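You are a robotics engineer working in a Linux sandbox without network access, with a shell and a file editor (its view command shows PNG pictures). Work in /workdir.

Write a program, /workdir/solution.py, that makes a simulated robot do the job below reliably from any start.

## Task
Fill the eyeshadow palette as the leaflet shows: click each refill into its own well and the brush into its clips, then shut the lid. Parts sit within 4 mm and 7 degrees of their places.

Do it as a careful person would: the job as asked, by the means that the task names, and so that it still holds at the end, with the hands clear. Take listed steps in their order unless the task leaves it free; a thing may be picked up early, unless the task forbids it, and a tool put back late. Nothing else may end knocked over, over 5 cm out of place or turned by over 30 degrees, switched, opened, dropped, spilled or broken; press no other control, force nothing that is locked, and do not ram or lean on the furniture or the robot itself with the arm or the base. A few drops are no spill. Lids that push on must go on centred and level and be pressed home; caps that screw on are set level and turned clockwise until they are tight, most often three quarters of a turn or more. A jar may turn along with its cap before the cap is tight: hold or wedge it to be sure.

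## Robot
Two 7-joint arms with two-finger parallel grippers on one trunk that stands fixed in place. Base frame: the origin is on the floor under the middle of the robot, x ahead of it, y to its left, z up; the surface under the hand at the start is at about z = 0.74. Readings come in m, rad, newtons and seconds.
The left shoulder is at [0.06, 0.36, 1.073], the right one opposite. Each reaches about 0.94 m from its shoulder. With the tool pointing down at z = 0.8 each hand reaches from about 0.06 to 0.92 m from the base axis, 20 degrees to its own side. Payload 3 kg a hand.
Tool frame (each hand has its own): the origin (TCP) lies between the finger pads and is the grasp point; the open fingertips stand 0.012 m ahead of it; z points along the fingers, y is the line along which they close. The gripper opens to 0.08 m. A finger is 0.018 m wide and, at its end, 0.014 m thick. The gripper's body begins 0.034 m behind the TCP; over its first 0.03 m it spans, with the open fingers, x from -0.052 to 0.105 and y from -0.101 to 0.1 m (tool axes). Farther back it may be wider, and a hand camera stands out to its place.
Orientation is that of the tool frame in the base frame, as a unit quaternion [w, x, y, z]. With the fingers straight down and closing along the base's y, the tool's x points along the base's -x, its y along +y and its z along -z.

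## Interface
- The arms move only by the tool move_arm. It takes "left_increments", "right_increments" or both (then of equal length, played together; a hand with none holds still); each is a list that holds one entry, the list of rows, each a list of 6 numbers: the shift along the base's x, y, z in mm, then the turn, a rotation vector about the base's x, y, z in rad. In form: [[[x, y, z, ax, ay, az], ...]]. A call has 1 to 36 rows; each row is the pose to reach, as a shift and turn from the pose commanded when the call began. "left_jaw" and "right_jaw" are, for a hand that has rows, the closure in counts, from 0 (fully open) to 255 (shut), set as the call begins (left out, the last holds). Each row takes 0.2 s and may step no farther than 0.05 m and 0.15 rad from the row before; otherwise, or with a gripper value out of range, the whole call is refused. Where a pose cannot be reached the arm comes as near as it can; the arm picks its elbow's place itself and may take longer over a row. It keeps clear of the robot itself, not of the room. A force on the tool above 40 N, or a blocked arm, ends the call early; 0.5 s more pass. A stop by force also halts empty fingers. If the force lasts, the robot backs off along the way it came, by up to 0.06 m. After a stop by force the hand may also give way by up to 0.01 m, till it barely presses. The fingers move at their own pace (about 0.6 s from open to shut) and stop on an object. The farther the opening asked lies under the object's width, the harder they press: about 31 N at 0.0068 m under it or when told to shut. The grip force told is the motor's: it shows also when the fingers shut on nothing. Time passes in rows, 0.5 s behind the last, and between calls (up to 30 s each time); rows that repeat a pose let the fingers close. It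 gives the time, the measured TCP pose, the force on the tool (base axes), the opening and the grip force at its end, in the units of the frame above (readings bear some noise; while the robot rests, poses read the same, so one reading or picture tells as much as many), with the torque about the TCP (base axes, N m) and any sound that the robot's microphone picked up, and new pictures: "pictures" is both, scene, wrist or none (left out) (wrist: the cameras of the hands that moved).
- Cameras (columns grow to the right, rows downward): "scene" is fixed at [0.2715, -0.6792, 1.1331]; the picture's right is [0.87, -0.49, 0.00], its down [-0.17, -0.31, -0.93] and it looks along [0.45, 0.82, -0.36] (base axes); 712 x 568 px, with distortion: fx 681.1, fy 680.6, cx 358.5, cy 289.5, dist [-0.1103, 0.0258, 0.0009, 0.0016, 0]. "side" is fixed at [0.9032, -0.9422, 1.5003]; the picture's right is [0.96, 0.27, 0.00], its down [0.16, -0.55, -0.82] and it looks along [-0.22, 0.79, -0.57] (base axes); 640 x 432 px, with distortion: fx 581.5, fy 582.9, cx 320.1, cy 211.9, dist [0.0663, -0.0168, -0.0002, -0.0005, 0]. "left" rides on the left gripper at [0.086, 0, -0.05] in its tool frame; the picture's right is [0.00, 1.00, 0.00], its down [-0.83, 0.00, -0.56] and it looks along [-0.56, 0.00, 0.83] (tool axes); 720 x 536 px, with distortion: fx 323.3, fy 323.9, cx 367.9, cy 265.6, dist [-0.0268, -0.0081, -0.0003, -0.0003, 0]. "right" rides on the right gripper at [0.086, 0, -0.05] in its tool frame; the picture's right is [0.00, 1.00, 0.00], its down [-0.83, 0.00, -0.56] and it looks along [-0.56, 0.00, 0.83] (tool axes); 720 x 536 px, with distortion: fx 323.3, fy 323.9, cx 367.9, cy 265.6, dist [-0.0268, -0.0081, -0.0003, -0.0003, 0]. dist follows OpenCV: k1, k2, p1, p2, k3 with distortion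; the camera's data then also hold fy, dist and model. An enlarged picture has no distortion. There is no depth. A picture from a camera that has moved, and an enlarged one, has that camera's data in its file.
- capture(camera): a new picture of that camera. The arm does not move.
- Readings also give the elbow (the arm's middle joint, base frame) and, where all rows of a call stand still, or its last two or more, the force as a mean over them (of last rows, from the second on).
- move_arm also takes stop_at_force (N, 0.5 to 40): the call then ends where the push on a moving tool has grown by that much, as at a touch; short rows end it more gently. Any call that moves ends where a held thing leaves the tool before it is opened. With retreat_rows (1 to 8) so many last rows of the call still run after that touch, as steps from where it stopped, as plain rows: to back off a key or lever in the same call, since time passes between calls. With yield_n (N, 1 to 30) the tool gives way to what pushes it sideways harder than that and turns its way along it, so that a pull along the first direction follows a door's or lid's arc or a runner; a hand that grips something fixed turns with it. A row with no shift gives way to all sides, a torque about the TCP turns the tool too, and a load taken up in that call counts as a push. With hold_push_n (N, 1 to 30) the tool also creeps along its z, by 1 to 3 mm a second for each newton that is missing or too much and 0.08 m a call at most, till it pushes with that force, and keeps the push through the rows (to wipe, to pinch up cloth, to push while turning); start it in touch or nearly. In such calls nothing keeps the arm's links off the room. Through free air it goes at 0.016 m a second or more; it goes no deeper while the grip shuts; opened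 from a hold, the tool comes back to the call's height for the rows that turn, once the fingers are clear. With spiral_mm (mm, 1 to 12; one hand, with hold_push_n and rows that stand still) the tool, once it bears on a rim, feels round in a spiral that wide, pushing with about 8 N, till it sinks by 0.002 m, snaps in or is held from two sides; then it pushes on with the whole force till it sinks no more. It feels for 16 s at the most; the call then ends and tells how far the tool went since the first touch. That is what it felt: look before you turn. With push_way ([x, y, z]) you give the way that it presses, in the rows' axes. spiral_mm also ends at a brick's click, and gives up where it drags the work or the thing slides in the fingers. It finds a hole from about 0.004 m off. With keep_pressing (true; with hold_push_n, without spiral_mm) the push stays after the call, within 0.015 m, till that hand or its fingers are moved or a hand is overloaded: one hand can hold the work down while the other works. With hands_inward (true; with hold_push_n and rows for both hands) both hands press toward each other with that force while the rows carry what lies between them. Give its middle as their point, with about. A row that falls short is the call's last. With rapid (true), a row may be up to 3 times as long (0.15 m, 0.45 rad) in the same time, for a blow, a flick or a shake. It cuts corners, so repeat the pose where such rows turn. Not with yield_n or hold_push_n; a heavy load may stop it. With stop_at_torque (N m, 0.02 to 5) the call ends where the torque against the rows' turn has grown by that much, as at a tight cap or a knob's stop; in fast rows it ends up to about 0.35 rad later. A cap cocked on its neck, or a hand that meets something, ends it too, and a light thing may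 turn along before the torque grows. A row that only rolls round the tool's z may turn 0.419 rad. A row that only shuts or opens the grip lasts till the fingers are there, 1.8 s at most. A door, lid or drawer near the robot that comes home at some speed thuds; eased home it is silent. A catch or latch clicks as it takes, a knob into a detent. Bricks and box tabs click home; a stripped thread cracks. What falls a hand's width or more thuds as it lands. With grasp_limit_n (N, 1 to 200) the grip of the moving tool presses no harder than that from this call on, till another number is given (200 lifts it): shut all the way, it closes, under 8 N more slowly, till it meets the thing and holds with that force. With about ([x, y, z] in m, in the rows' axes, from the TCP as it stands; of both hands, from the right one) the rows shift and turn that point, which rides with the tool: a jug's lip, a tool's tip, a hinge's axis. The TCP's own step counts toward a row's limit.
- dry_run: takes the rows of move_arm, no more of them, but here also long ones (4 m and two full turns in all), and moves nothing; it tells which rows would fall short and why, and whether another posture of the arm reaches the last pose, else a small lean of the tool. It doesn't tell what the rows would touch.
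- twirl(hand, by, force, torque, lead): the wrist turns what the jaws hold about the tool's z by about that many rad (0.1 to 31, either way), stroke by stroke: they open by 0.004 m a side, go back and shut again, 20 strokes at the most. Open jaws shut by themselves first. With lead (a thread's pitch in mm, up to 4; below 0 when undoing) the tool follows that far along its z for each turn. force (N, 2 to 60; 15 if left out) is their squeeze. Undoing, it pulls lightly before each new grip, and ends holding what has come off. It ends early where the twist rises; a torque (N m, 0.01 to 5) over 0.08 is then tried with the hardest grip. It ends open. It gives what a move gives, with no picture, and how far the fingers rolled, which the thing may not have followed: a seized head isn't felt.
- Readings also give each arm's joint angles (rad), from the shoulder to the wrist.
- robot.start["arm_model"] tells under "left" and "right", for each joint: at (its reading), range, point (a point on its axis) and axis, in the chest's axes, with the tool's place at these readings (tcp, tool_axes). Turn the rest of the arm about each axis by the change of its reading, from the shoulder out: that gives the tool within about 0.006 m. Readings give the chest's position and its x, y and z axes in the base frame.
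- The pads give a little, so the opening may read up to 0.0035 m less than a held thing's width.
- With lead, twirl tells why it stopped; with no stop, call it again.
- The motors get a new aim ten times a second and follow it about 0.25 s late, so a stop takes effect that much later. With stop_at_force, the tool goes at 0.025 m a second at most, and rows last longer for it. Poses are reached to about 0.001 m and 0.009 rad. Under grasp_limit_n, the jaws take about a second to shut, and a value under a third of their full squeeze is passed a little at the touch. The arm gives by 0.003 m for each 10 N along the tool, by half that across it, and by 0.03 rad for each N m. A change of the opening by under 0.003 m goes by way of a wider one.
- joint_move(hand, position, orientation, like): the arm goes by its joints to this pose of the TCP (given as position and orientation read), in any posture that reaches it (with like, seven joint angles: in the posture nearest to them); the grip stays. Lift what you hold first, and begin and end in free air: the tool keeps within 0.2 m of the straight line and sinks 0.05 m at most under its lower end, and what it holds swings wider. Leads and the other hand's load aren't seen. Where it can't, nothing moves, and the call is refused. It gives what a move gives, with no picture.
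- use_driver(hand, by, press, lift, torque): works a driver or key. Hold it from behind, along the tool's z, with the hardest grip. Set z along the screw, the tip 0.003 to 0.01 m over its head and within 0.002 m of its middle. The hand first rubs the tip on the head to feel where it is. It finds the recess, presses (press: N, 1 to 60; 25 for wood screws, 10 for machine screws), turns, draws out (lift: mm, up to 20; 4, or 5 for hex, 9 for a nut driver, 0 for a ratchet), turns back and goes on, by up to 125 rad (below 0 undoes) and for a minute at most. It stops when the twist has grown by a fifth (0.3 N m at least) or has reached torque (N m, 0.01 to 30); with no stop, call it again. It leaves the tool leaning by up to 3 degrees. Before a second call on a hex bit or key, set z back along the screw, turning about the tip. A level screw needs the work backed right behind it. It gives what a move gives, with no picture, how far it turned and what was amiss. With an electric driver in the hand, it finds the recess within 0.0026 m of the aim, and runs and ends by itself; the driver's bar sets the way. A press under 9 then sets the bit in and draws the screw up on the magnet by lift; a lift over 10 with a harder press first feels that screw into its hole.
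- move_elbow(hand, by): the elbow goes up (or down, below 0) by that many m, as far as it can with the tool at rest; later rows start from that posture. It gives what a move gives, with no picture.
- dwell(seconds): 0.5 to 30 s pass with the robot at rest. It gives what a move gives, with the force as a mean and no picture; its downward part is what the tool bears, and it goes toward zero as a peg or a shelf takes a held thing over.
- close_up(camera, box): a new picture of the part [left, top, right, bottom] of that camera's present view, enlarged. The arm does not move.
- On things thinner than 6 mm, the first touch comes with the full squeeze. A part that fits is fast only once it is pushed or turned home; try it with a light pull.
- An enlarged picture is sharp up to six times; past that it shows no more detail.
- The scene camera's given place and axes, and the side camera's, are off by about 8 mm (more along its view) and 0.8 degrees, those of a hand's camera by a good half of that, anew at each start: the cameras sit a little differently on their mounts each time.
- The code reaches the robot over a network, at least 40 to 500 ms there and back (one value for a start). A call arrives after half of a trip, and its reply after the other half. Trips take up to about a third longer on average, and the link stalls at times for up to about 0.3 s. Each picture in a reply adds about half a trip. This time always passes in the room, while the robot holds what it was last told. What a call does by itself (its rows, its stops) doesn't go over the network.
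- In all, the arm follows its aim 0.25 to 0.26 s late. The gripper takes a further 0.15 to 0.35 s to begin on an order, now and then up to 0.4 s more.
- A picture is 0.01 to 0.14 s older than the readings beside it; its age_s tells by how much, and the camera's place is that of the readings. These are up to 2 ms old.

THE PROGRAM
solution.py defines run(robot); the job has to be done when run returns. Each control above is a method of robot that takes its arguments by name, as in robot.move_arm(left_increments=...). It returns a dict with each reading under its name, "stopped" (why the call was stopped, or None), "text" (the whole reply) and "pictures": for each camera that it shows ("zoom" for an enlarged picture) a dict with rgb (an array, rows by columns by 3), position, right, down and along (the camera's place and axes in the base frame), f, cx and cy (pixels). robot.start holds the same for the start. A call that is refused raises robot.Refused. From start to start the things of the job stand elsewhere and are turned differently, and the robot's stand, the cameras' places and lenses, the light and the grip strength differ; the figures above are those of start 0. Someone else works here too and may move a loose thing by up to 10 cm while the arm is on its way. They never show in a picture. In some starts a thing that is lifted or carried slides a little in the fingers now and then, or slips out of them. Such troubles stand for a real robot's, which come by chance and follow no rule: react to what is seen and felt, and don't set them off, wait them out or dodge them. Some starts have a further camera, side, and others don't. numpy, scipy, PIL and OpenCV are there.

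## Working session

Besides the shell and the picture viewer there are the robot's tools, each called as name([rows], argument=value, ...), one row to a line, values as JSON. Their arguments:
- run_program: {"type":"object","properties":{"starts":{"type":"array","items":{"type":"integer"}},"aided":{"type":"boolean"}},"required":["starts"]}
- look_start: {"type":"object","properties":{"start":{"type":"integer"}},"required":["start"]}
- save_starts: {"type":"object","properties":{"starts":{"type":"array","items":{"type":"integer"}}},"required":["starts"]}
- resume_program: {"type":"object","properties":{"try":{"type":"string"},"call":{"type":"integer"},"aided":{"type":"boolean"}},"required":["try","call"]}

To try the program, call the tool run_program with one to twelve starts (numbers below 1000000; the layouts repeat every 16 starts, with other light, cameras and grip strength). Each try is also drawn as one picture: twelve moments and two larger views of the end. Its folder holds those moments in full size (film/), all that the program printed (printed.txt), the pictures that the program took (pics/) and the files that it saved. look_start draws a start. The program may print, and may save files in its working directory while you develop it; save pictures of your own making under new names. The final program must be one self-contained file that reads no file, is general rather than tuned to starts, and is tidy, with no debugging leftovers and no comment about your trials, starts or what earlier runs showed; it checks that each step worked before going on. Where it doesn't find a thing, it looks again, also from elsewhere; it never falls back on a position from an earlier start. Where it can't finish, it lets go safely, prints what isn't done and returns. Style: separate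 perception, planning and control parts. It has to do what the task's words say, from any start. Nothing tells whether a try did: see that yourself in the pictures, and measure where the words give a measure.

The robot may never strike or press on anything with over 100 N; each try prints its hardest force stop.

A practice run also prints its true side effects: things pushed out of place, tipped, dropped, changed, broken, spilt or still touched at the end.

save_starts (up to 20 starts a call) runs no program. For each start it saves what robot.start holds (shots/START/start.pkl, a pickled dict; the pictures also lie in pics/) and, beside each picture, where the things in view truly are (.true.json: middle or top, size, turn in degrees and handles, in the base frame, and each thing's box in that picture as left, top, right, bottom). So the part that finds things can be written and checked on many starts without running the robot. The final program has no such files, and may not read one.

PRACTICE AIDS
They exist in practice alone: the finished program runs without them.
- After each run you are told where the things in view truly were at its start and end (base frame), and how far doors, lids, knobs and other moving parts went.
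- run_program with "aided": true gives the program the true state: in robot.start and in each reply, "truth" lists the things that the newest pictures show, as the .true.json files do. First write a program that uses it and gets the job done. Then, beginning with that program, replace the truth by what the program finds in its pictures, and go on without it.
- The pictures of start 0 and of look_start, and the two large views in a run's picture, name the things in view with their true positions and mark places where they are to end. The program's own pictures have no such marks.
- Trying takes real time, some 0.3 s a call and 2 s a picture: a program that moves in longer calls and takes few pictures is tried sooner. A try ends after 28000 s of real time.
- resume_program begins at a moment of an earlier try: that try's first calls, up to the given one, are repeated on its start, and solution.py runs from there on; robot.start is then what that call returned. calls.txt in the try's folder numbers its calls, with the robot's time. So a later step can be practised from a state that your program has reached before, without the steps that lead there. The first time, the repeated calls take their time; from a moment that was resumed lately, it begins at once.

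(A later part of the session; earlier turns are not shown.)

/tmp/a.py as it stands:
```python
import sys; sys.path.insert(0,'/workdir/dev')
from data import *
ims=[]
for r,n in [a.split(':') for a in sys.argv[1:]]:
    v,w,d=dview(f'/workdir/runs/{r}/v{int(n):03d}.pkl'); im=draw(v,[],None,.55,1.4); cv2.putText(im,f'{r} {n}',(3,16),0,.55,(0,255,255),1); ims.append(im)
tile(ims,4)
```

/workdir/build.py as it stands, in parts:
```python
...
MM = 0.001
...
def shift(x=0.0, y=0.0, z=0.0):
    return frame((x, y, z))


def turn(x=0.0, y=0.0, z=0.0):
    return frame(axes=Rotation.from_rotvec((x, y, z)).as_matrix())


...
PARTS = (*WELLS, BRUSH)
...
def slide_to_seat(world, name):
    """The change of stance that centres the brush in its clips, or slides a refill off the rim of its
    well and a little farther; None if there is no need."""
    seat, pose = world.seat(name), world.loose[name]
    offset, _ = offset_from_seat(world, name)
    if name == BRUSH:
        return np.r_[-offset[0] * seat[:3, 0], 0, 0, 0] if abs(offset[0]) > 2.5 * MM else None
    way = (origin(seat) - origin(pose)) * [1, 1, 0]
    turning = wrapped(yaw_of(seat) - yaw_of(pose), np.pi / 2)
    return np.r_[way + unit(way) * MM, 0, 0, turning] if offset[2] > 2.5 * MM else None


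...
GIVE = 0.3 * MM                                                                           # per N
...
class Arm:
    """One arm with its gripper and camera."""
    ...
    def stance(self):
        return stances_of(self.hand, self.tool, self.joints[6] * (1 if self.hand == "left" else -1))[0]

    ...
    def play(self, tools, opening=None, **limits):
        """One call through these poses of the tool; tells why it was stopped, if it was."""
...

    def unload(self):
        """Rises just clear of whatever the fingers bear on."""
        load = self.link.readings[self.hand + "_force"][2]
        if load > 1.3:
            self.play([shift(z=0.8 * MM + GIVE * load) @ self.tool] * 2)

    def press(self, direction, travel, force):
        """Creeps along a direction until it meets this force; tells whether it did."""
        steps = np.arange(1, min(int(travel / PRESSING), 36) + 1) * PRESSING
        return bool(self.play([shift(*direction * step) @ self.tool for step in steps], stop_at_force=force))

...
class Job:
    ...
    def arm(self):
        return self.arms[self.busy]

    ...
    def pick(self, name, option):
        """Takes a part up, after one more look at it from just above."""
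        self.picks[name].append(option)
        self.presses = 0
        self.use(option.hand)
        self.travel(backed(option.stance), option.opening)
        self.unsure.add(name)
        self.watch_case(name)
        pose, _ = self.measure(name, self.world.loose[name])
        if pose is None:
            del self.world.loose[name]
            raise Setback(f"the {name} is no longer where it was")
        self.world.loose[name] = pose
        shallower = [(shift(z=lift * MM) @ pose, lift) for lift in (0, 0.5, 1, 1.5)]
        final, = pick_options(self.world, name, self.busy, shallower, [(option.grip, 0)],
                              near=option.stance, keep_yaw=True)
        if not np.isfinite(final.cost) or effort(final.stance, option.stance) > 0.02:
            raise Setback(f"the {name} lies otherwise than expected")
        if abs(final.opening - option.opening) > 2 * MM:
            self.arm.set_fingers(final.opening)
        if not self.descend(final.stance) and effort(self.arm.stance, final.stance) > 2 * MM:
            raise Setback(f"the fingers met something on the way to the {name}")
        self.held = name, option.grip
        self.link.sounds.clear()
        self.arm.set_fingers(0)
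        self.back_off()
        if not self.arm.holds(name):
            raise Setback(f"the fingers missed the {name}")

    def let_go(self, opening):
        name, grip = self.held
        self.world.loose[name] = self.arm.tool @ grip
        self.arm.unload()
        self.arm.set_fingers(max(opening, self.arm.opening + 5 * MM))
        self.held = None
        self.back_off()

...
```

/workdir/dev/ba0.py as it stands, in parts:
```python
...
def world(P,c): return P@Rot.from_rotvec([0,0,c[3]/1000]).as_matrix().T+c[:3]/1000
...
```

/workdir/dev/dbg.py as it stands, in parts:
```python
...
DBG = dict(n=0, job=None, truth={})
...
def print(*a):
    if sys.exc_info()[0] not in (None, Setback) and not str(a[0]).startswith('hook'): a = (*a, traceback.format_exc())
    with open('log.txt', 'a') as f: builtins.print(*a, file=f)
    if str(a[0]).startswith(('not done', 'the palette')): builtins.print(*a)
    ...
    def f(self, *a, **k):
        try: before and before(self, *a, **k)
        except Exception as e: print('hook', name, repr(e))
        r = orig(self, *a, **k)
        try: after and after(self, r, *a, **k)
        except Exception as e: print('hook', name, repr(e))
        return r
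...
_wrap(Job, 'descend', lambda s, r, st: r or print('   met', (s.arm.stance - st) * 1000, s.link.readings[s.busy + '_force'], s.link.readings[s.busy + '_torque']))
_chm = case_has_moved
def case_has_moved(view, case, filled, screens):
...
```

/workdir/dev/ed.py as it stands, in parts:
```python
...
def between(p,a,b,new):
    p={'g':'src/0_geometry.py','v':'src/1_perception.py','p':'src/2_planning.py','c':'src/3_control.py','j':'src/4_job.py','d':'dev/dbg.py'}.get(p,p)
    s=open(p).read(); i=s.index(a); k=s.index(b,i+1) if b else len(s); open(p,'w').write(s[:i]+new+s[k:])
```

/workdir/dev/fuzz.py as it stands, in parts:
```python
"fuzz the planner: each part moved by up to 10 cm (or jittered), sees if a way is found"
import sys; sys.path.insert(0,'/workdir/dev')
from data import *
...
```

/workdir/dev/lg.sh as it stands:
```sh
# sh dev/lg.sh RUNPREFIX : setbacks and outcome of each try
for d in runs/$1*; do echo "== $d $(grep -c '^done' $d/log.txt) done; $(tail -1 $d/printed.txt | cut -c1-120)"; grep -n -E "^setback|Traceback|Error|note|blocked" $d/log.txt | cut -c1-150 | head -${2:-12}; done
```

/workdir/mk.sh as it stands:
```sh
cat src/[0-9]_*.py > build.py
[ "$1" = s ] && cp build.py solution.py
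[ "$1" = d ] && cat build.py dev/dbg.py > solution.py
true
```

run_program(starts=[72,73,74,75,76,77,78,79])

```text
start 72: the program ran to its end; ended at 528 s after 275 calls; force stops 0; side effects: none; picture: runs/028_start72/film.png
truly, at the start (base frame, m): palette case middle [0.68, 0.078, 0.751], turned 99.0 degrees; cream eyeshadow refill middle [0.732, 0.424, 0.756], turned 73.0 degrees; pink eyeshadow refill middle [0.751, -0.191, 0.753], turned -90.0 degrees; purple eyeshadow refill middle [0.565, 0.336, 0.747], turned -77.0 degrees; orange eyeshadow refill middle [0.757, 0.261, 0.756], turned 127.0 degrees; brown eyeshadow refill middle [0.561, 0.155, 0.747], turned -113.0 degrees; teal eyeshadow refill middle [0.61, -0.064, 0.753], turned 83.0 degrees; eyeshadow brush middle [0.591, -0.203, 0.754], turned -14.0 degrees; brush board middle [0.673, -0.151, 0.75], turned -104.0 degrees; palette lid middle [0.574, 0.06, 0.797], turned to 125.0 degrees (shut 0.0, open 125.0); refill board middle [0.695, 0.327, 0.744], turned -90.0 degrees
truly, at the end (base frame, m): palette case middle [0.68, 0.078, 0.751], turned 99.0 degrees; cream eyeshadow refill middle [0.655, 0.029, 0.756], turned 10.0 degrees; pink eyeshadow refill middle [0.648, 0.072, 0.756], turned -81.0 degrees; purple eyeshadow refill middle [0.641, 0.116, 0.756], turned -81.0 degrees; orange eyeshadow refill middle [0.702, 0.037, 0.756], turned 100.0 degrees; brown eyeshadow refill middle [0.695, 0.08, 0.756], turned -80.0 degrees; teal eyeshadow refill middle [0.688, 0.124, 0.756], turned -81.0 degrees; eyeshadow brush middle [0.725, 0.085, 0.761], turned -81.0 degrees; brush board middle [0.672, -0.151, 0.75], turned -104.0 degrees; refill board middle [0.695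, 0.327, 0.744], turned -90.0 degrees; palette lid middle [0.681, 0.078, 0.767], turned to -0.0 degrees (shut 0.0, open 125.0)
truly, parts that move: palette lid turns from 0 (shut) to 125 (open) degrees: 125 at the start, -0 to 125 on the way, -0 at the end
the palette is filled and shut

start 73: the program ran to its end; ended at 516 s after 255 calls; force stops 1, the hardest at 40 N; side effects: none; picture: runs/028_start73/film.png
truly, at the start (base frame, m): palette case middle [0.708, 0.015, 0.751], turned -91.0 degrees; cream eyeshadow refill middle [0.594, -0.147, 0.747], turned -134.0 degrees; pink eyeshadow refill middle [0.511, -0.129, 0.747], turned 79.0 degrees; purple eyeshadow refill middle [0.706, 0.333, 0.756], turned 156.0 degrees; orange eyeshadow refill middle [0.759, 0.145, 0.752], turned -48.0 degrees; brown eyeshadow refill middle [0.597, 0.084, 0.747], turned -10.0 degrees; teal eyeshadow refill middle [0.697, -0.167, 0.756], turned 11.0 degrees; eyeshadow brush middle [0.74, -0.294, 0.754], turned 98.0 degrees; refill board middle [0.704, 0.258, 0.744], turned -112.0 degrees; palette lid middle [0.816, 0.013, 0.797], turned to 125.0 degrees (shut 0.0, open 125.0); brush board middle [0.737, -0.262, 0.75], turned -92.0 degrees; palette leaflet middle [0.94, 0.124, 0.873], turned -95.0 degrees
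truly, at the end (base frame, m): palette case middle [0.708, 0.016, 0.751], turned -92.0 degrees; cream eyeshadow refill middle [0.742, 0.059, 0.756], turned -92.0 degrees; pink eyeshadow refill middle [0.741, 0.015, 0.756], turned 88.0 degrees; purple eyeshadow refill middle [0.74, -0.029, 0.756], turned 179.0 degrees; orange eyeshadow refill middle [0.694, 0.06, 0.756], turned -91.0 degrees; brown eyeshadow refill middle [0.693, 0.016, 0.756], turned -2.0 degrees; teal eyeshadow refill middle [0.692, -0.028, 0.756], turned -2.0 degrees; eyeshadow brush middle [0.663, 0.017, 0.761], turned 88.0 degrees; refill board middle [0.704, 0.258, 0.744], turned -112.0 degrees; palette lid middle [0.708, 0.016, 0.767], turned to -0.0 degrees (shut 0.0, open 125.0); brush board middle [0.737, -0.262, 0.75], turned -92.0 degrees; palette leaflet middle [0.94, 0.124, 0.873], turned -95.0 degrees
truly, parts that move: palette lid turns from 0 (shut) to 125 (open) degrees: 125 at the start, -0 to 125 on the way, -0 at the end; pink gift box right lid wing turns from 90 (shut) to 0 (open) degrees: 0 at the start, 0 to 0 on the way, 0 at the end; pink gift box lid turns from 90 (shut) to 0 (open) degrees: 0 at the start, 0 to 0 on the way, 0 at the end; pink gift box lid flap turns from 90 (shut) to 0 (open) degrees: 0 at the start, 0 to 0 on the way, 0 at the end
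the palette is filled and shut

start 74: the program ran to its end; ended at 633 s after 294 calls; force stops 0; side effects: none; picture: runs/028_start74/film.png
truly, at the start (base frame, m): palette case middle [0.63, -0.009, 0.751], turned -88.0 degrees; cream eyeshadow refill middle [0.601, 0.294, 0.747], turned -93.0 degrees; pink eyeshadow refill middle [0.575, -0.255, 0.747], turned 125.0 degrees; purple eyeshadow refill middle [0.592, 0.2, 0.752], turned 71.0 degrees; orange eyeshadow refill middle [0.767, 0.294, 0.755], turned -169.0 degrees; brown eyeshadow refill middle [0.704, 0.323, 0.752], turned -41.0 degrees; teal eyeshadow refill middle [0.768, -0.191, 0.747], turned 100.0 degrees; eyeshadow brush middle [0.679, -0.116, 0.745], turned -178.0 degrees; brush board middle [0.673, -0.265, 0.75], turned -90.0 degrees; refill board middle [0.685, 0.209, 0.744], turned -104.0 degrees; palette lid middle [0.738, -0.006, 0.797], turned to 125.0 degrees (shut 0.0, open 125.0)
truly, at the end (base frame, m): palette case middle [0.631, -0.008, 0.751], turned -89.0 degrees; cream eyeshadow refill middle [0.663, 0.036, 0.756], turned -89.0 degrees; pink eyeshadow refill middle [0.664, -0.008, 0.756], turned 91.0 degrees; purple eyeshadow refill middle [0.665, -0.052, 0.756], turned 91.0 degrees; orange eyeshadow refill middle [0.615, 0.035, 0.756], turned -179.0 degrees; brown eyeshadow refill middle [0.616, -0.009, 0.756], turned 1.0 degrees; teal eyeshadow refill middle [0.617, -0.053, 0.756], turned 91.0 degrees; eyeshadow brush middle [0.586, -0.009, 0.761], turned -89.0 degrees; brush board middle [0.673, -0.265, 0.75], turned -90.0 degrees; refill board middle [0.685, 0.209, 0.744], turned -105.0 degrees; palette lid middle [0.631, -0.008, 0.767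], turned to -0.0 degrees (shut 0.0, open 125.0)
truly, parts that move: palette lid turns from 0 (shut) to 125 (open) degrees: 125 at the start, -0 to 125 on the way, -0 at the end
the palette is filled and shut

start 75: the program ran to its end; ended at 460 s after 243 calls; force stops 0; side effects: none; picture: runs/028_start75/film.png
truly, at the start (base frame, m): palette case middle [0.547, 0.043, 0.751], turned 168.0 degrees; cream eyeshadow refill middle [0.73, 0.17, 0.747], turned -100.0 degrees; pink eyeshadow refill middle [0.668, 0.093, 0.747], turned -121.0 degrees; purple eyeshadow refill middle [0.715, 0.391, 0.756], turned -166.0 degrees; orange eyeshadow refill middle [0.656, 0.229, 0.756], turned 87.0 degrees; brown eyeshadow refill middle [0.489, 0.231, 0.747], turned -10.0 degrees; teal eyeshadow refill middle [0.606, -0.256, 0.754], turned 129.0 degrees; eyeshadow brush middle [0.74, -0.036, 0.746], turned 161.0 degrees; palette lid middle [0.525, -0.062, 0.797], turned to 125.0 degrees (shut 0.0, open 125.0); brush board middle [0.687, -0.208, 0.75], turned -89.0 degrees; refill board middle [0.688, 0.319, 0.744], turned -86.0 degrees; palette leaflet middle [0.897, 0.029, 0.873], turned -86.0 degrees
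truly, at the end (base frame, m): palette case middle [0.547, 0.043, 0.751], turned 168.0 degrees; cream eyeshadow refill middle [0.584, 0.001, 0.756], turned 168.0 degrees; pink eyeshadow refill middle [0.541, 0.01, 0.756], turned -102.0 degrees; purple eyeshadow refill middle [0.498, 0.02, 0.756], turned 168.0 degrees; orange eyeshadow refill middle [0.594, 0.048, 0.756], turned 78.0 degrees; brown eyeshadow refill middle [0.551, 0.057, 0.756], turned -12.0 degrees; teal eyeshadow refill middle [0.507, 0.067, 0.756], turned 168.0 degrees; eyeshadow brush middle [0.557, 0.087, 0.761], turned 168.0 degrees; brush board middle [0.687, -0.208, 0.75], turned -89.0 degrees; palette lid middle [0.547, 0.043, 0.767], turned to -0.0 degrees (shut 0.0, open 125.0); refill board middle [0.688, 0.319, 0.744], turned -86.0 degrees; palette leaflet middle [0.897, 0.029, 0.873], turned -86.0 degrees
truly, parts that move: palette lid turns from 0 (shut) to 125 (open) degrees: 125 at the start, -0 to 125 on the way, -0 at the end
the palette is filled and shut

start 76: the program ran to its end; ended at 544 s after 286 calls; force stops 0; side effects: none; picture: runs/028_start76/film.png
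truly, at the start (base frame, m): palette case middle [0.628, 0.199, 0.751], turned -159.0 degrees; cream eyeshadow refill middle [0.698, 0.367, 0.756], turned 124.0 degrees; pink eyeshadow refill middle [0.646, -0.088, 0.756], turned -139.0 degrees; purple eyeshadow refill middle [0.778, 0.487, 0.752], turned -82.0 degrees; orange eyeshadow refill middle [0.563, 0.073, 0.747], turned -75.0 degrees; brown eyeshadow refill middle [0.482, 0.332, 0.747], turned 72.0 degrees; teal eyeshadow refill middle [0.736, -0.096, 0.756], turned 65.0 degrees; eyeshadow brush middle [0.548, -0.149, 0.748], turned 34.0 degrees; brush board middle [0.662, -0.081, 0.75], turned -71.0 degrees; palette lid middle [0.666, 0.098, 0.797], turned to 125.0 degrees (shut 0.0, open 125.0); refill board middle [0.681, 0.423, 0.744], turned -97.0 degrees
truly, at the end (base frame, m): palette case middle [0.628, 0.199, 0.751], turned -159.0 degrees; cream eyeshadow refill middle [0.681, 0.184, 0.756], turned 112.0 degrees; pink eyeshadow refill middle [0.64, 0.168, 0.756], turned -159.0 degrees; purple eyeshadow refill middle [0.598, 0.152, 0.756], turned -159.0 degrees; orange eyeshadow refill middle [0.663, 0.229, 0.756], turned 21.0 degrees; brown eyeshadow refill middle [0.622, 0.213, 0.756], turned 111.0 degrees; teal eyeshadow refill middle [0.581, 0.197, 0.756], turned 21.0 degrees; eyeshadow brush middle [0.612, 0.241, 0.761], turned 21.0 degrees; palette lid middle [0.628, 0.199, 0.767], turned to -0.0 degrees (shut 0.0, open 125.0); brush board middle [0.662, -0.081, 0.75], turned -71.0 degrees; refill board middle [0.681, 0.423, 0.744], turned -97.0 degrees
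truly, parts that move: palette lid turns from 0 (shut) to 125 (open) degrees: 125 at the start, -0 to 125 on the way, -0 at the end
the palette is filled and shut

start 77: the program ran to its end; ended at 563 s after 277 calls; force stops 0; side effects: none; picture: runs/028_start77/film.png
truly, at the start (base frame, m): palette case middle [0.682, -0.038, 0.751], turned 174.0 degrees; cream eyeshadow refill middle [0.869, 0.097, 0.747], turned -82.0 degrees; pink eyeshadow refill middle [0.773, -0.248, 0.756], turned -170.0 degrees; purple eyeshadow refill middle [0.688, 0.163, 0.756], turned -68.0 degrees; orange eyeshadow refill middle [0.827, 0.324, 0.747], turned 127.0 degrees; brown eyeshadow refill middle [0.858, 0.036, 0.747], turned 52.0 degrees; teal eyeshadow refill middle [0.848, -0.38, 0.756], turned 45.0 degrees; eyeshadow brush middle [0.877, -0.206, 0.748], turned -125.0 degrees; palette lid middle [0.67, -0.145, 0.797], turned to 125.0 degrees (shut 0.0, open 125.0); refill board middle [0.721, 0.178, 0.744], turned -90.0 degrees; brush board middle [0.777, -0.305, 0.75], turned -80.0 degrees
truly, at the end (base frame, m): palette case middle [0.682, -0.038, 0.751], turned 174.0 degrees; cream eyeshadow refill middle [0.722, -0.075, 0.756], turned 174.0 degrees; pink eyeshadow refill middle [0.678, -0.071, 0.756], turned 174.0 degrees; purple eyeshadow refill middle [0.635, -0.066, 0.756], turned -96.0 degrees; orange eyeshadow refill middle [0.727, -0.028, 0.756], turned 84.0 degrees; brown eyeshadow refill middle [0.684, -0.023, 0.756], turned -6.0 degrees; teal eyeshadow refill middle [0.64, -0.018, 0.756], turned -7.0 degrees; eyeshadow brush middle [0.687, 0.007, 0.761], turned 174.0 degrees; refill board middle [0.721, 0.178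, 0.744], turned -90.0 degrees; brush board middle [0.777, -0.305, 0.75], turned -80.0 degrees; palette lid middle [0.682, -0.037, 0.767], turned to -0.0 degrees (shut 0.0, open 125.0)
truly, parts that move: palette lid turns from 0 (shut) to 125 (open) degrees: 125 at the start, -0 to 125 on the way, -0 at the end
the palette is filled and shut

start 78: the program ran to its end; ended at 514 s after 246 calls; force stops 0; side effects: none; picture: runs/028_start78/film.png
truly, at the start (base frame, m): palette case middle [0.569, 0.096, 0.751], turned 154.0 degrees; cream eyeshadow refill middle [0.569, 0.408, 0.747], turned 117.0 degrees; pink eyeshadow refill middle [0.845, -0.227, 0.747], turned 80.0 degrees; purple eyeshadow refill middle [0.723, 0.074, 0.747], turned -35.0 degrees; orange eyeshadow refill middle [0.751, 0.156, 0.747], turned 81.0 degrees; brown eyeshadow refill middle [0.786, 0.249, 0.747], turned 8.0 degrees; teal eyeshadow refill middle [0.748, -0.22, 0.747], turned 151.0 degrees; eyeshadow brush middle [0.791, 0.072, 0.745], turned -90.0 degrees; refill board middle [0.673, 0.305, 0.744], turned -90.0 degrees; brush board middle [0.611, -0.175, 0.75], turned -83.0 degrees; palette lid middle [0.521, 0.0, 0.797], turned to 125.0 degrees (shut 0.0, open 125.0); palette leaflet middle [0.918, 0.07, 0.873], turned -90.0 degrees
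truly, at the end (base frame, m): palette case middle [0.569, 0.096, 0.751], turned 154.0 degrees; cream eyeshadow refill middle [0.593, 0.047, 0.756], turned 153.0 degrees; pink eyeshadow refill middle [0.554, 0.066, 0.756], turned -116.0 degrees; purple eyeshadow refill middle [0.514, 0.086, 0.756], turned -26.0 degrees; orange eyeshadow refill middle [0.615, 0.09, 0.756], turned 64.0 degrees; brown eyeshadow refill middle [0.575, 0.109, 0.756], turned -27.0 degrees; teal eyeshadow refill middle [0.536, 0.129, 0.756], turned 154.0 degrees; eyeshadow brush middle [0.589, 0.136, 0.761], turned -26.0 degrees; refill board middle [0.673, 0.305, 0.744], turned -90.0 degrees; palette lid middle [0.569, 0.096, 0.767], turned to -0.0 degrees (shut 0.0, open 125.0); brush board middle [0.611, -0.175, 0.75], turned -83.0 degrees; palette leaflet middle [0.918, 0.07, 0.873], turned -90.0 degrees
truly, parts that move: palette lid turns from 0 (shut) to 125 (open) degrees: 125 at the start, -0 to 125 on the way, -0 at the end
the palette is filled and shut

start 79: the program ran to its end; ended at 644 s after 319 calls; force stops 0; side effects: none; picture: runs/028_start79/film.png
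truly, at the start (base frame, m): palette case middle [0.706, 0.085, 0.751], turned 18.0 degrees; cream eyeshadow refill middle [0.721, 0.389, 0.756], turned -9.0 degrees; pink eyeshadow refill middle [0.763, -0.171, 0.756], turned -51.0 degrees; purple eyeshadow refill middle [0.627, 0.402, 0.756], turned 123.0 degrees; orange eyeshadow refill middle [0.781, 0.242, 0.747], turned 91.0 degrees; brown eyeshadow refill middle [0.456, 0.356, 0.747], turned 2.0 degrees; teal eyeshadow refill middle [0.563, -0.123, 0.747], turned 159.0 degrees; eyeshadow brush middle [0.668, -0.242, 0.754], turned 148.0 degrees; palette lid middle [0.673, 0.187, 0.797], turned to 125.0 degrees (shut 0.0, open 125.0); brush board middle [0.713, -0.18, 0.75], turned -86.0 degrees; refill board middle [0.672, 0.304, 0.744], turned -90.0 degrees; palette leaflet middle [0.919, 0.114, 0.873], turned -89.0 degrees
truly, at the end (base frame, m): palette case middle [0.706, 0.085, 0.751], turned 18.0 degrees; cream eyeshadow refill middle [0.654, 0.103, 0.756], turned -72.0 degrees; pink eyeshadow refill middle [0.696, 0.116, 0.756], turned 108.0 degrees; purple eyeshadow refill middle [0.738, 0.129, 0.756], turned 108.0 degrees; orange eyeshadow refill middle [0.668, 0.057, 0.756], turned 108.0 degrees; brown eyeshadow refill middle [0.71, 0.07, 0.756], turned 18.0 degrees; teal eyeshadow refill middle [0.752, 0.084, 0.756], turned -162.0 degrees; eyeshadow brush middle [0.719, 0.042, 0.761], turned -162.0 degrees; brush board middle [0.713, -0.18, 0.75], turned -86.0 degrees; refill board middle [0.672, 0.304, 0.744], turned -90.0 degrees; palette lid middle [0.706, 0.084, 0.767], turned to -0.0 degrees (shut 0.0, open 125.0); palette leaflet middle [0.919, 0.114, 0.873], turned -89.0 degrees
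truly, parts that move: palette lid turns from 0 (shut) to 125 (open) degrees: 125 at the start, -0 to 125 on the way, -0 at the end
the palette is filled and shut
```

```bash
cd /workdir; sh dev/lg.sh 028 10; grep -n -B7 -A5 "passed its limit" runs/028_start73/log.txt | cut -c1-220; grep -l "passed its limit" runs/*/log.txt; grep -h -B1 "passed its limit" runs/0[12]*/log.txt | cut -c1-170
```

```text
== runs/028_start72 9 done; the palette is filled and shut
== runs/028_start73 9 done; the palette is filled and shut
73:setback: the fingers missed the brush
== runs/028_start74 9 done; the palette is filled and shut
44:setback: the left arm was stopped: stopped in row 19 (left hand): the held thing left the tool; the commanded pose is now the measured one
79:setback: the orange is no longer where it was
== runs/028_start75 9 done; the palette is filled and shut
== runs/028_start76 9 done; the palette is filled and shut
60:setback: the brown is no longer where it was
91:setback: the brush did not snap in
== runs/028_start77 9 done; the palette is filled and shut
15:setback: the left arm was stopped: stopped in row 18 (left hand): the held thing left the tool; the commanded pose is now the measured one
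== runs/028_start78 9 done; the palette is filled and shut
== runs/028_start79 9 done; the palette is filled and shut
25:setback: the pink is no longer where it was
65-  aim 183 grip[-0.8 -0.  16.5] p-5.3 miss [ 0.07 -0.62 -0.28] [-0.2 -0.2 -0. ] drop 5.3
66-  before press [ 0.1  -0.98  0.49] 0.2
67-   call 189 move_arm stopped in row 9 (left hand): F; the commanded p ['heard: snap']
68-  press True 0.7754 [0.7, -0.1, 1.0]
69-done: putting in the orange
70- pick 190 brush right grip[0. 0. 9.] p-0.0 [ 0.74 -0.29  0.76 -0.03 -0.    1.7 ] 0.79
71-  watch 193 181 0.61 False
72:   call 197 move_arm stopped in row 1 (right hand): the force on the tool passed its limit at 40 N (the readings are from []
73-setback: the fingers missed the brush
74- examine 203 brush 1 [ 739.9 -293.3  753.1] tilt 0.2 yaw 98 
75- pick 203 brush right grip[-0.1  0.  11.1] p-8.0 [ 0.74 -0.29  0.76  0.14  0.02  1.7 ] 1.15
76-  watch 206 181 0.61 False
77-  held w 0.0097 [ 739.8 -293.   753.1] tilt 0.3 yaw 97
runs/026_start70/log.txt
runs/028_start73/log.txt
  aim 229 grip[ 0.1 -0.4  9. ] p-0.4 miss [-0.79 -0.19  0.98] [ 0.1  0.3 -0.2] drop 6.0
   call 230 move_arm stopped in row 1 (right hand): the force on the tool passed its limit at 40 N (the readings are from []
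--
  watch 193 181 0.61 False
   call 197 move_arm stopped in row 1 (right hand): the force on the tool passed its limit at 40 N (the readings are from []
```

```bash
cd /workdir; cat > solution.py <<'E'
def run(robot):
    print(robot.start["text"])
E
sed -n 192,200p runs/028_start73/calls.txt; python3 /tmp/a.py 028_start73:194 028_start73:200 028_start73:203 2>&1 | tail -1; ls runs/028_start73/v19* runs/028_start73/v20*
```

```text
192 367.1 s move_arm
193 367.3 s close_up
194 367.8 s close_up
195 369.9 s move_arm
196 372.5 s move_arm
197 373.7 s move_arm
198 376.3 s move_arm
199 377.8 s move_arm
200 377.9 s close_up
runs/028_start73/v193.pkl
runs/028_start73/v194.pkl
runs/028_start73/v200.pkl
runs/028_start73/v203.pkl
runs/028_start73/v206.pkl
runs/028_start73/v207.pkl
```

resume_program(try="028_start73", call=197, aided=true)

```text
start 73: the program ran to its end; ended at 374 s after 0 calls; force stops 1, the hardest at 40 N; side effects: pl right is still touched; picture: runs/029_start73/film.png
truly, at the start (base frame, m): palette case middle [0.708, 0.015, 0.751], turned -91.0 degrees; cream eyeshadow refill middle [0.594, -0.147, 0.747], turned -134.0 degrees; pink eyeshadow refill middle [0.511, -0.129, 0.747], turned 79.0 degrees; purple eyeshadow refill middle [0.706, 0.333, 0.756], turned 156.0 degrees; orange eyeshadow refill middle [0.759, 0.145, 0.752], turned -48.0 degrees; brown eyeshadow refill middle [0.597, 0.084, 0.747], turned -10.0 degrees; teal eyeshadow refill middle [0.697, -0.167, 0.756], turned 11.0 degrees; eyeshadow brush middle [0.74, -0.294, 0.754], turned 98.0 degrees; refill board middle [0.704, 0.258, 0.744], turned -112.0 degrees; palette lid middle [0.816, 0.013, 0.797], turned to 125.0 degrees (shut 0.0, open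 125.0); brush board middle [0.737, -0.262, 0.75], turned -92.0 degrees; palette leaflet middle [0.94, 0.124, 0.873], turned -95.0 degrees
truly, at the end (base frame, m): palette case middle [0.708, 0.015, 0.751], turned -91.0 degrees; cream eyeshadow refill middle [0.742, 0.059, 0.756], turned -91.0 degrees; pink eyeshadow refill middle [0.741, 0.015, 0.756], turned 89.0 degrees; purple eyeshadow refill middle [0.74, -0.029, 0.756], turned 179.0 degrees; orange eyeshadow refill middle [0.694, 0.06, 0.756], turned -91.0 degrees; brown eyeshadow refill middle [0.693, 0.016, 0.756], turned -1.0 degrees; teal eyeshadow refill middle [0.692, -0.028, 0.756], turned -1.0 degrees; eyeshadow brush middle [0.74, -0.294, 0.754], turned 97.0 degrees; brush board middle [0.737, -0.262, 0.75], turned -92.0 degrees; palette lid middle [0.816, 0.013, 0.797], turned to 125.0 degrees (shut 0.0, open 125.0); pink gift box right lid wing middle [0.693, -0.281, 0.386], turned to 0.0 degrees (shut 90.0, open 0.0); pink gift box lid middle [0.79, -0.277, 0.386], turned to 0.0 degrees (shut 90.0, open 0.0); pink gift box lid flap middle [0.79, -0.38, 0.386], turned to 0.0 degrees (shut 90.0, open 0.0)
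truly, parts that move: palette lid turns from 0 (shut) to 125 (open) degrees: 125 at the start, 125 to 125 on the way, 125 at the end; pink gift box right lid wing turns from 90 (shut) to 0 (open) degrees: 0 at the start, 0 to 0 on the way, 0 at the end; pink gift box lid turns from 90 (shut) to 0 (open) degrees: 0 at the start, 0 to 0 on the way, 0 at the end; pink gift box lid flap turns from 90 (shut) to 0 (open) degrees: 0 at the start, 0 to 0 on the way, 0 at the end
t: 373.7
left_position: [0.3788, 0.4002, 1.0794]
left_orientation: [0.121, 0.432, 0.893, -0.022]
left_force: [-0.3, 0.5, 0.2]
left_mean force: [-0.12, -0.07, -0.25]
left_torque: [0.0, 0.01, -0.01]
left_grip_width: 0.0801
left_gripper_force: 0.1
left_joint angles: [-0.246, -0.86, 0.031, 2.833, 0.246, 1.019, -1.237]
left_elbow: [-0.121, 0.3117, 1.3426]
right_position: [0.74, -0.2931, 0.7614]
right_orientation: [-0.001, 0.751, -0.661, -0.004]
right_force: [-0.8, -0.1, -0.1]
right_mean force: [-1.01, -0.2, 1.31]
right_torque: [-0.01, -0.03, -0.01]
right_grip_width: 0.0145
right_gripper_force: 2.2
right_joint angles: [0.117, 0.855, -0.023, 1.616, 0.04, 0.675, -1.627]
right_elbow: [0.3516, -0.3288, 1.219]
right joints allow a turn about the tool's z of: [4.189, -2.443]
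chest position: [-0.0001, -0.0, 1.073]
chest axes: [[1.0, 0.0, 0.0], [0.0, 1.0, 0.0], [0.0, 0.0, 1.0]]
stops so far: 1, the hardest at 40 N
stopped in row 1 (right hand): the force on the tool passed its limit at 40 N (the readings are from after the stop); the commanded pose is now the measured one
```

View /tmp/m.png

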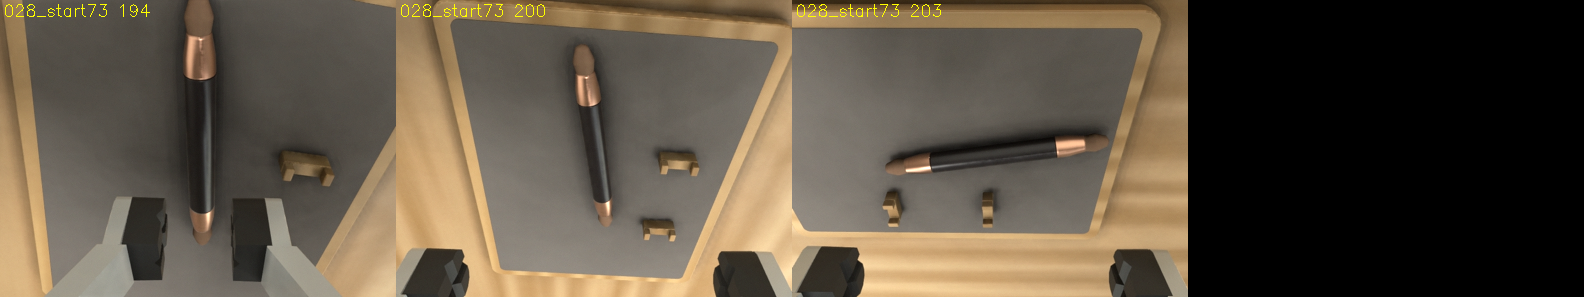

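```bash
cd /workdir; cat > /tmp/e.py <<'E'
import sys; sys.path.insert(0,'/workdir/dev'); from ed import *
between('c',"    def unload(self):","    def press(self",'''    def unload(self):
        """Rises just clear of whatever the fingertips bear on; they would catch on it as they open or shut."""
        self.play([self.tool] * 3)
        load = self.link.readings[self.hand + "_mean force"][2]
        if load > 0.5:
            self.play([shift(z=0.7 * MM + GIVE * load) @ self.tool] * 2)

''')
sub('j',"""        self.held = name, option.grip
""","""        self.arm.unload()
        self.held = name, option.grip
""")
sub('d',"_chm = case_has_moved","""_ul = Arm.unload
def _unload(s):
    z = s.stance[2]; play = s.play; f = []
    def p(*a, **k):
        r = play(*a, **k); f.append(s.link.readings.get(s.hand + '_mean force', [0, 0, 0])[2]); return r
    s.play = p
    try: _ul(s)
    finally: del s.play
    print('  unload', DBG['job'].held is not None, f, round((s.stance[2] - z) * 1000, 1))
Arm.unload = _unload
_chm = case_has_moved""")
E
python3 /tmp/e.py; sh mk.sh d; sed -n 78,104p runs/028_start76/log.txt | cut -c1-200
```

```text
  before press [0.15 0.35 0.07] 0.5
   call 232 move_arm stopped in row 8 (left hand): F; the commanded p ['heard: snap']
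  press True 0.7755 [0.5, 0.2, 0.7]
done: putting in the orange
 pick 233 brush left grip[0. 0. 9.] p-0.0 [ 0.55 -0.15  0.76  0.03 -0.05 -2.55] 0.57
  watch 238 0 0.0 False
  held w 0.0098 [ 546.4 -149.6  746.3] tilt 2.8 yaw 34
  aim 247 grip[-2.4  0.1  8.8] p-0.1 miss [ 2.94  1.01 20.92] [-0.2  0.2 -0.4] drop 6.5
  aim 250 grip[-1.7 -0.   8.8] p-0.2 miss [-0.18 -0.84  1.06] [-0.2  0.3  0.2] drop 6.5
  aim 252 grip[-1.3  0.6  8.8] p-0.1 miss [-0.12  0.55 -0.49] [ 0.1 -0.2  0. ] drop 6.5
  before press [ 2.12 -0.22 -0.07] 0.3
  press True 0.7785 [0.6, -0.3, -0.1]
  press True 0.7784 [0.2, 0.8, -0.1]
setback: the brush did not snap in
 examine 265 brush 1 [614.6 241.3 761. ] tilt 0.3 yaw 21 
  before press [ 2.73 -0.04 -0.29] 0.5
  press True 0.7787 [-0.5, -0.4, 1.0]
   call 269 move_arm None ['heard: snap']
  dragged [-2.54 -0.99  0.01  0.    0.    0.  ] [  611.7    240.7    778.8      0.85     4.39 -1309.81] [-2.0, 0.5, 4.1] t: 497.8 left_position: [0.6117, 0.2407, 0.7788] left_orientation: [-0.002, 0.6
  press True 0.7788 [-1.1, -0.2, 0.3]
done: putting in the brush
 case 273 [626.9 198.3 753.8] tilt 0.2 yaw -69 None
  watch 277 134 0.78 False
 stroke 278 left 0.0 [ 0.69  0.05  0.82  0.   -0.   -1.2 ] [ 0.61  0.24  0.78  0.   -0.   -1.2 ]
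   call 281 move_arm None ['heard: click']
  swept 281 [  610.5    241.5    789.4     -1.65     1.13 -1200.97] [-0.4, 0.9, 0.2] 0.0002 26.1
  press True 0.7832 [0.6, -0.7, 0.1]
```

```bash
cd /workdir; python3 - <<'E'
import sys; sys.path.insert(0,'/workdir/dev'); from ed import *
sub('p',"if abs(offset[0]) > 2.5 * MM else None","if abs(offset[0]) > 1.6 * MM else None")
E
cat dev/m_stress.py
```

```text
# ---- stress: flip refills on purpose, and spoil the belief about the case
_fill = Job.fill
ST = dict(done=set(), rng=None)
def _flip(job, name, steps):
    w = job.world
    for k in range(steps):
        job.locate(name, 1)
        if k == 0: grips, att = corner_grips(name), [(turn(y=s * np.pi / 2), 0) for s in (-1, 1)]
        else: grips, att = [(g @ turn(x=np.pi), c) for g, c in corner_grips(name)], [(turn(x=np.pi), 0)]
        best = np.inf, None
        for hand in HANDS:
            picks = cheapest_first(rated_picks(w, name, hand, grips, []))
            if picks:
                for p, q in zip(picks, rest_options(w, name, hand, [p.grip for p in picks], att, picks[0].stance)):
                    if p.cost + q.cost < best[0]: best = p.cost + q.cost, p
        if best[1] is None: print('STRESS cannot flip', name, k); return
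        job.pick(name, best[1]); job.lay_down(att)
    print('STRESS flipped', name, steps); w.loose[name] = shift(0.01, 0.01) @ level(*origin(w.loose[name])[:2], w.table + .01, 0); job.picks[name].clear()
def fill(job, name, attempt):
    if ST['rng'] is None:
        r = ST['rng'] = np.random.default_rng(int(abs(job.link.robot.start['left_position'][0]) * 1e4)); ST['names'] = list(r.permutation(list(WELLS))); ST['case'] = PARTS[r.integers(0, 7)]
    if name not in ST['done']:
        ST['done'].add(name)
        if name in ST['names'][:2]: _flip(job, name, 1 + ST['names'].index(name))
        if name == ST['case']:
            r = ST['rng']; a = r.uniform(0, 7); d = r.uniform(.02, .09)
            job.world.case = shift(d * np.cos(a), d * np.sin(a)) @ job.world.case @ turn(z=r.uniform(-.3, .3)); print('STRESS case', name, d, a)
    _fill(job, name, attempt)
Job.fill = fill
```

```bash
cd /workdir; cat > dev/m_stress2.py <<'E'

# ---- stress: spoil the belief about the case, on arriving over a part (far) and after a pick (near)
ST = dict(rng=None, done=set())
def _rng(job):
    if ST['rng'] is None:
        r = ST['rng'] = np.random.default_rng(int(abs(job.link.robot.start['left_position'][0]) * 1e4)); ST['names'] = list(r.permutation(list(PARTS)))
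    return ST['rng']
_watch = Job.watch_case
def watch(job, errand):
    r = _rng(job)
    if errand == ST['names'][0] and 0 not in ST['done']:
        ST['done'].add(0); a = r.uniform(0, 7); d = r.uniform(.04, .09)
        job.world.case = shift(d * np.cos(a), d * np.sin(a)) @ job.world.case @ turn(z=r.uniform(-.2, .2)); print('STRESS far', errand, d, a)
    _watch(job, errand)
Job.watch_case = watch
_set = Job.set_in
def set_in(job, name):
    r = _rng(job)
    if name == ST['names'][1] and 1 not in ST['done']:
        ST['done'].add(1); e = np.zeros(2); e[r.integers(2)] = r.choice([-1, 1]) * r.uniform(.008, .02)
        job.world.case = job.world.case @ shift(*e); print('STRESS near', name, e)
    _set(job, name)
Job.set_in = set_in
E
sh mk.sh d; cat dev/m_stress2.py >> solution.py
```

```text
(no output)
```

run_program(starts=[16,17,20,23,25,31], aided=true)

```text
start 16: the program ran to its end; ended at 715 s after 338 calls; force stops 0; side effects: none; picture: runs/030_start16/film.png
truly, at the start (base frame, m): palette case middle [0.621, -0.036, 0.751], turned 126.0 degrees; cream eyeshadow refill middle [0.626, 0.088, 0.747], turned -5.0 degrees; pink eyeshadow refill middle [0.807, -0.014, 0.747], turned 12.0 degrees; purple eyeshadow refill middle [0.782, 0.054, 0.747], turned -84.0 degrees; orange eyeshadow refill middle [0.757, 0.114, 0.747], turned -42.0 degrees; brown eyeshadow refill middle [0.731, 0.217, 0.752], turned -86.0 degrees; teal eyeshadow refill middle [0.745, -0.242, 0.756], turned -48.0 degrees; eyeshadow brush middle [0.673, -0.238, 0.754], turned -46.0 degrees; refill board middle [0.637, 0.234, 0.744], turned -119.0 degrees; palette lid middle [0.534, -0.1, 0.797], turned to 125.0 degrees (shut 0.0, open 125.0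); brush board middle [0.67, -0.301, 0.75], turned -119.0 degrees
truly, at the end (base frame, m): palette case middle [0.621, -0.036, 0.751], turned 126.0 degrees; cream eyeshadow refill middle [0.62, -0.091, 0.756], turned -54.0 degrees; pink eyeshadow refill middle [0.594, -0.056, 0.756], turned -145.0 degrees; purple eyeshadow refill middle [0.569, -0.02, 0.756], turned 126.0 degrees; orange eyeshadow refill middle [0.659, -0.063, 0.756], turned -54.0 degrees; brown eyeshadow refill middle [0.633, -0.028, 0.756], turned -54.0 degrees; teal eyeshadow refill middle [0.607, 0.008, 0.756], turned 36.0 degrees; eyeshadow brush middle [0.657, -0.01, 0.761], turned -54.0 degrees; refill board middle [0.637, 0.234, 0.744], turned -119.0 degrees; palette lid middle [0.621, -0.036, 0.767], turned to -0.0 degrees (shut 0.0, open 125.0); brush board middle [0.67, -0.301, 0.75], turned -119.0 degrees
truly, parts that move: palette lid turns from 0 (shut) to 125 (open) degrees: 125 at the start, -0 to 125 on the way, -0 at the end
the palette is filled and shut

start 17: the program ran to its end; ended at 608 s after 307 calls; force stops 0; side effects: none; picture: runs/030_start17/film.png
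truly, at the start (base frame, m): palette case middle [0.649, -0.025, 0.751], turned -90.0 degrees; cream eyeshadow refill middle [0.491, 0.053, 0.747], turned -9.0 degrees; pink eyeshadow refill middle [0.749, -0.155, 0.756], turned 42.0 degrees; purple eyeshadow refill middle [0.589, 0.224, 0.753], turned -6.0 degrees; orange eyeshadow refill middle [0.781, 0.357, 0.747], turned -99.0 degrees; brown eyeshadow refill middle [0.676, 0.388, 0.747], turned -176.0 degrees; teal eyeshadow refill middle [0.699, -0.274, 0.756], turned -63.0 degrees; eyeshadow brush middle [0.541, -0.209, 0.745], turned -49.0 degrees; refill board middle [0.673, 0.255, 0.744], turned -90.0 degrees; brush board middle [0.691, -0.219, 0.75], turned -92.0 degrees; palette lid middle [0.756, -0.025, 0.797], turned to 125.0 degrees (shut 0.0, open 125.0)
truly, at the end (base frame, m): palette case middle [0.649, -0.025, 0.751], turned -90.0 degrees; cream eyeshadow refill middle [0.682, 0.019, 0.756], turned 0.0 degrees; pink eyeshadow refill middle [0.682, -0.025, 0.756], turned 0.0 degrees; purple eyeshadow refill middle [0.682, -0.069, 0.756], turned 0.0 degrees; orange eyeshadow refill middle [0.634, 0.019, 0.756], turned -90.0 degrees; brown eyeshadow refill middle [0.634, -0.025, 0.756], turned -180.0 degrees; teal eyeshadow refill middle [0.634, -0.069, 0.756], turned -90.0 degrees; eyeshadow brush middle [0.604, -0.025, 0.761], turned -90.0 degrees; refill board middle [0.673, 0.255, 0.744], turned -90.0 degrees; brush board middle [0.691, -0.219, 0.75], turned -92.0 degrees; palette lid middle [0.648, -0.025, 0.767], turned to -0.0 degrees (shut 0.0, open 125.0)
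truly, parts that move: palette lid turns from 0 (shut) to 125 (open) degrees: 125 at the start, -0 to 125 on the way, -0 at the end
the palette is filled and shut

start 20: the program ran to its end; ended at 637 s after 319 calls; force stops 0; side effects: none; picture: runs/030_start20/film.png
truly, at the start (base frame, m): palette case middle [0.679, 0.031, 0.751], turned 162.0 degrees; cream eyeshadow refill middle [0.773, 0.362, 0.752], turned 11.0 degrees; pink eyeshadow refill middle [0.551, -0.173, 0.747], turned -173.0 degrees; purple eyeshadow refill middle [0.511, 0.18, 0.747], turned -18.0 degrees; orange eyeshadow refill middle [0.516, 0.309, 0.747], turned -153.0 degrees; brown eyeshadow refill middle [0.648, 0.193, 0.756], turned -120.0 degrees; teal eyeshadow refill middle [0.73, -0.295, 0.756], turned 121.0 degrees; eyeshadow brush middle [0.772, -0.186, 0.745], turned 100.0 degrees; palette lid middle [0.645, -0.071, 0.797], turned to 125.0 degrees (shut 0.0, open 125.0); brush board middle [0.674, -0.212, 0.75], turned -94.0 degrees; refill board middle [0.689, 0.251, 0.744], turned -94.0 degrees
truly, at the end (base frame, m): palette case middle [0.679, 0.031, 0.751], turned 162.0 degrees; cream eyeshadow refill middle [0.71, -0.014, 0.756], turned -18.0 degrees; pink eyeshadow refill middle [0.668, 0.0, 0.756], turned 161.0 degrees; purple eyeshadow refill middle [0.627, 0.014, 0.756], turned -18.0 degrees; orange eyeshadow refill middle [0.725, 0.032, 0.756], turned -108.0 degrees; brown eyeshadow refill middle [0.683, 0.046, 0.756], turned -108.0 degrees; teal eyeshadow refill middle [0.642, 0.059, 0.756], turned 163.0 degrees; eyeshadow brush middle [0.693, 0.074, 0.761], turned -18.0 degrees; brush board middle [0.674, -0.212, 0.75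], turned -94.0 degrees; refill board middle [0.689, 0.251, 0.744], turned -94.0 degrees; palette lid middle [0.679, 0.032, 0.767], turned to -0.0 degrees (shut 0.0, open 125.0)
truly, parts that move: palette lid turns from 0 (shut) to 125 (open) degrees: 125 at the start, -0 to 125 on the way, -0 at the end
the palette is filled and shut

start 23: the program ran to its end; ended at 860 s after 395 calls; force stops 0; side effects: none; picture: runs/030_start23/film.png
truly, at the start (base frame, m): palette case middle [0.631, 0.095, 0.751], turned 15.0 degrees; cream eyeshadow refill middle [0.539, 0.235, 0.747], turned -56.0 degrees; pink eyeshadow refill middle [0.729, -0.233, 0.747], turned 43.0 degrees; purple eyeshadow refill middle [0.758, 0.177, 0.747], turned 81.0 degrees; orange eyeshadow refill middle [0.654, 0.322, 0.756], turned -109.0 degrees; brown eyeshadow refill middle [0.82, 0.348, 0.747], turned -126.0 degrees; teal eyeshadow refill middle [0.736, -0.036, 0.747], turned -161.0 degrees; eyeshadow brush middle [0.574, -0.211, 0.754], turned -161.0 degrees; palette lid middle [0.603, 0.199, 0.797], turned to 125.0 degrees (shut 0.0, open 125.0); brush board middle [0.579, -0.139, 0.75], turned -74.0 degrees; refill board middle [0.675, 0.342, 0.744], turned -90.0 degrees; palette leaflet middle [0.912, 0.054, 0.873], turned -91.0 degrees
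truly, at the end (base frame, m): palette case middle [0.631, 0.094, 0.751], turned 15.0 degrees; cream eyeshadow refill middle [0.58, 0.114, 0.756], turned 15.0 degrees; pink eyeshadow refill middle [0.622, 0.126, 0.756], turned 15.0 degrees; purple eyeshadow refill middle [0.664, 0.138, 0.756], turned -165.0 degrees; orange eyeshadow refill middle [0.592, 0.068, 0.756], turned -74.0 degrees; brown eyeshadow refill middle [0.635, 0.08, 0.756], turned -165.0 degrees; teal eyeshadow refill middle [0.677, 0.092, 0.756], turned -75.0 degrees; eyeshadow brush middle [0.643, 0.051, 0.761], turned -165.0 degrees; brush board middle [0.579, -0.139, 0.75], turned -74.0 degrees; palette lid middle [0.631, 0.094, 0.767], turned to -0.0 degrees (shut 0.0, open 125.0); refill board middle [0.675, 0.342, 0.744], turned -90.0 degrees; palette leaflet middle [0.912, 0.054, 0.873], turned -91.0 degrees
truly, parts that move: palette lid turns from 0 (shut) to 125 (open) degrees: 125 at the start, -0 to 125 on the way, -0 at the end
the palette is filled and shut

start 25: the program ran to its end; ended at 743 s after 342 calls; force stops 0; side effects: none; picture: runs/030_start25/film.png
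truly, at the start (base frame, m): palette case middle [0.708, 0.015, 0.751], turned -91.0 degrees; cream eyeshadow refill middle [0.594, -0.147, 0.747], turned -134.0 degrees; pink eyeshadow refill middle [0.511, -0.129, 0.747], turned 79.0 degrees; purple eyeshadow refill middle [0.706, 0.333, 0.756], turned 156.0 degrees; orange eyeshadow refill middle [0.759, 0.145, 0.752], turned -48.0 degrees; brown eyeshadow refill middle [0.597, 0.084, 0.747], turned -10.0 degrees; teal eyeshadow refill middle [0.697, -0.167, 0.756], turned 11.0 degrees; eyeshadow brush middle [0.74, -0.294, 0.754], turned 98.0 degrees; refill board middle [0.704, 0.258, 0.744], turned -112.0 degrees; brush board middle [0.737, -0.262, 0.75], turned -92.0 degrees; palette lid middle [0.816, 0.013, 0.797], turned to 125.0 degrees (shut 0.0, open 125.0); palette leaflet middle [0.94, 0.124, 0.873], turned -95.0 degrees
truly, at the end (base frame, m): palette case middle [0.708, 0.016, 0.751], turned -91.0 degrees; cream eyeshadow refill middle [0.742, 0.059, 0.756], turned -92.0 degrees; pink eyeshadow refill middle [0.741, 0.015, 0.756], turned 89.0 degrees; purple eyeshadow refill middle [0.74, -0.029, 0.756], turned 179.0 degrees; orange eyeshadow refill middle [0.694, 0.06, 0.756], turned -91.0 degrees; brown eyeshadow refill middle [0.693, 0.016, 0.756], turned -2.0 degrees; teal eyeshadow refill middle [0.692, -0.028, 0.756], turned -1.0 degrees; eyeshadow brush middle [0.663, 0.017, 0.761], turned 89.0 degrees; refill board middle [0.704, 0.258, 0.744], turned -112.0 degrees; palette lid middle [0.707, 0.016, 0.767], turned to -0.0 degrees (shut 0.0, open 125.0); brush board middle [0.738, -0.262, 0.75], turned -92.0 degrees; palette leaflet middle [0.94, 0.124, 0.873], turned -95.0 degrees
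truly, parts that move: palette lid turns from 0 (shut) to 125 (open) degrees: 125 at the start, -0 to 125 on the way, -0 at the end; pink gift box right lid wing turns from 90 (shut) to 0 (open) degrees: 0 at the start, 0 to 0 on the way, 0 at the end; pink gift box lid turns from 90 (shut) to 0 (open) degrees: 0 at the start, 0 to 0 on the way, 0 at the end
the palette is filled and shut

start 31: the program ran to its end; ended at 728 s after 358 calls; force stops 0; side effects: none; picture: runs/030_start31/film.png
truly, at the start (base frame, m): palette case middle [0.706, 0.085, 0.751], turned 18.0 degrees; cream eyeshadow refill middle [0.72, 0.389, 0.756], turned -9.0 degrees; pink eyeshadow refill middle [0.763, -0.17, 0.756], turned -51.0 degrees; purple eyeshadow refill middle [0.627, 0.403, 0.756], turned 123.0 degrees; orange eyeshadow refill middle [0.781, 0.242, 0.747], turned 91.0 degrees; brown eyeshadow refill middle [0.456, 0.356, 0.747], turned 2.0 degrees; teal eyeshadow refill middle [0.564, -0.122, 0.747], turned 159.0 degrees; eyeshadow brush middle [0.668, -0.242, 0.754], turned 148.0 degrees; palette lid middle [0.673, 0.187, 0.797], turned to 125.0 degrees (shut 0.0, open 125.0); refill board middle [0.672, 0.304, 0.744], turned -90.0 degrees; brush board middle [0.713, -0.179, 0.75], turned -86.0 degrees
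truly, at the end (base frame, m): palette case middle [0.706, 0.085, 0.751], turned 18.0 degrees; cream eyeshadow refill middle [0.654, 0.103, 0.756], turned 18.0 degrees; pink eyeshadow refill middle [0.696, 0.116, 0.756], turned 108.0 degrees; purple eyeshadow refill middle [0.738, 0.13, 0.756], turned 108.0 degrees; orange eyeshadow refill middle [0.668, 0.057, 0.756], turned 107.0 degrees; brown eyeshadow refill middle [0.71, 0.071, 0.756], turned 18.0 degrees; teal eyeshadow refill middle [0.752, 0.084, 0.756], turned -163.0 degrees; eyeshadow brush middle [0.719, 0.042, 0.761], turned -162.0 degrees; refill board middle [0.672, 0.304, 0.744], turned -90.0 degrees; brush board middle [0.713, -0.179, 0.75], turned -86.0 degrees; palette lid middle [0.706, 0.085, 0.767], turned to -0.0 degrees (shut 0.0, open 125.0)
truly, parts that move: palette lid turns from 0 (shut) to 125 (open) degrees: 125 at the start, -0 to 125 on the way, -0 at the end
the palette is filled and shut
```

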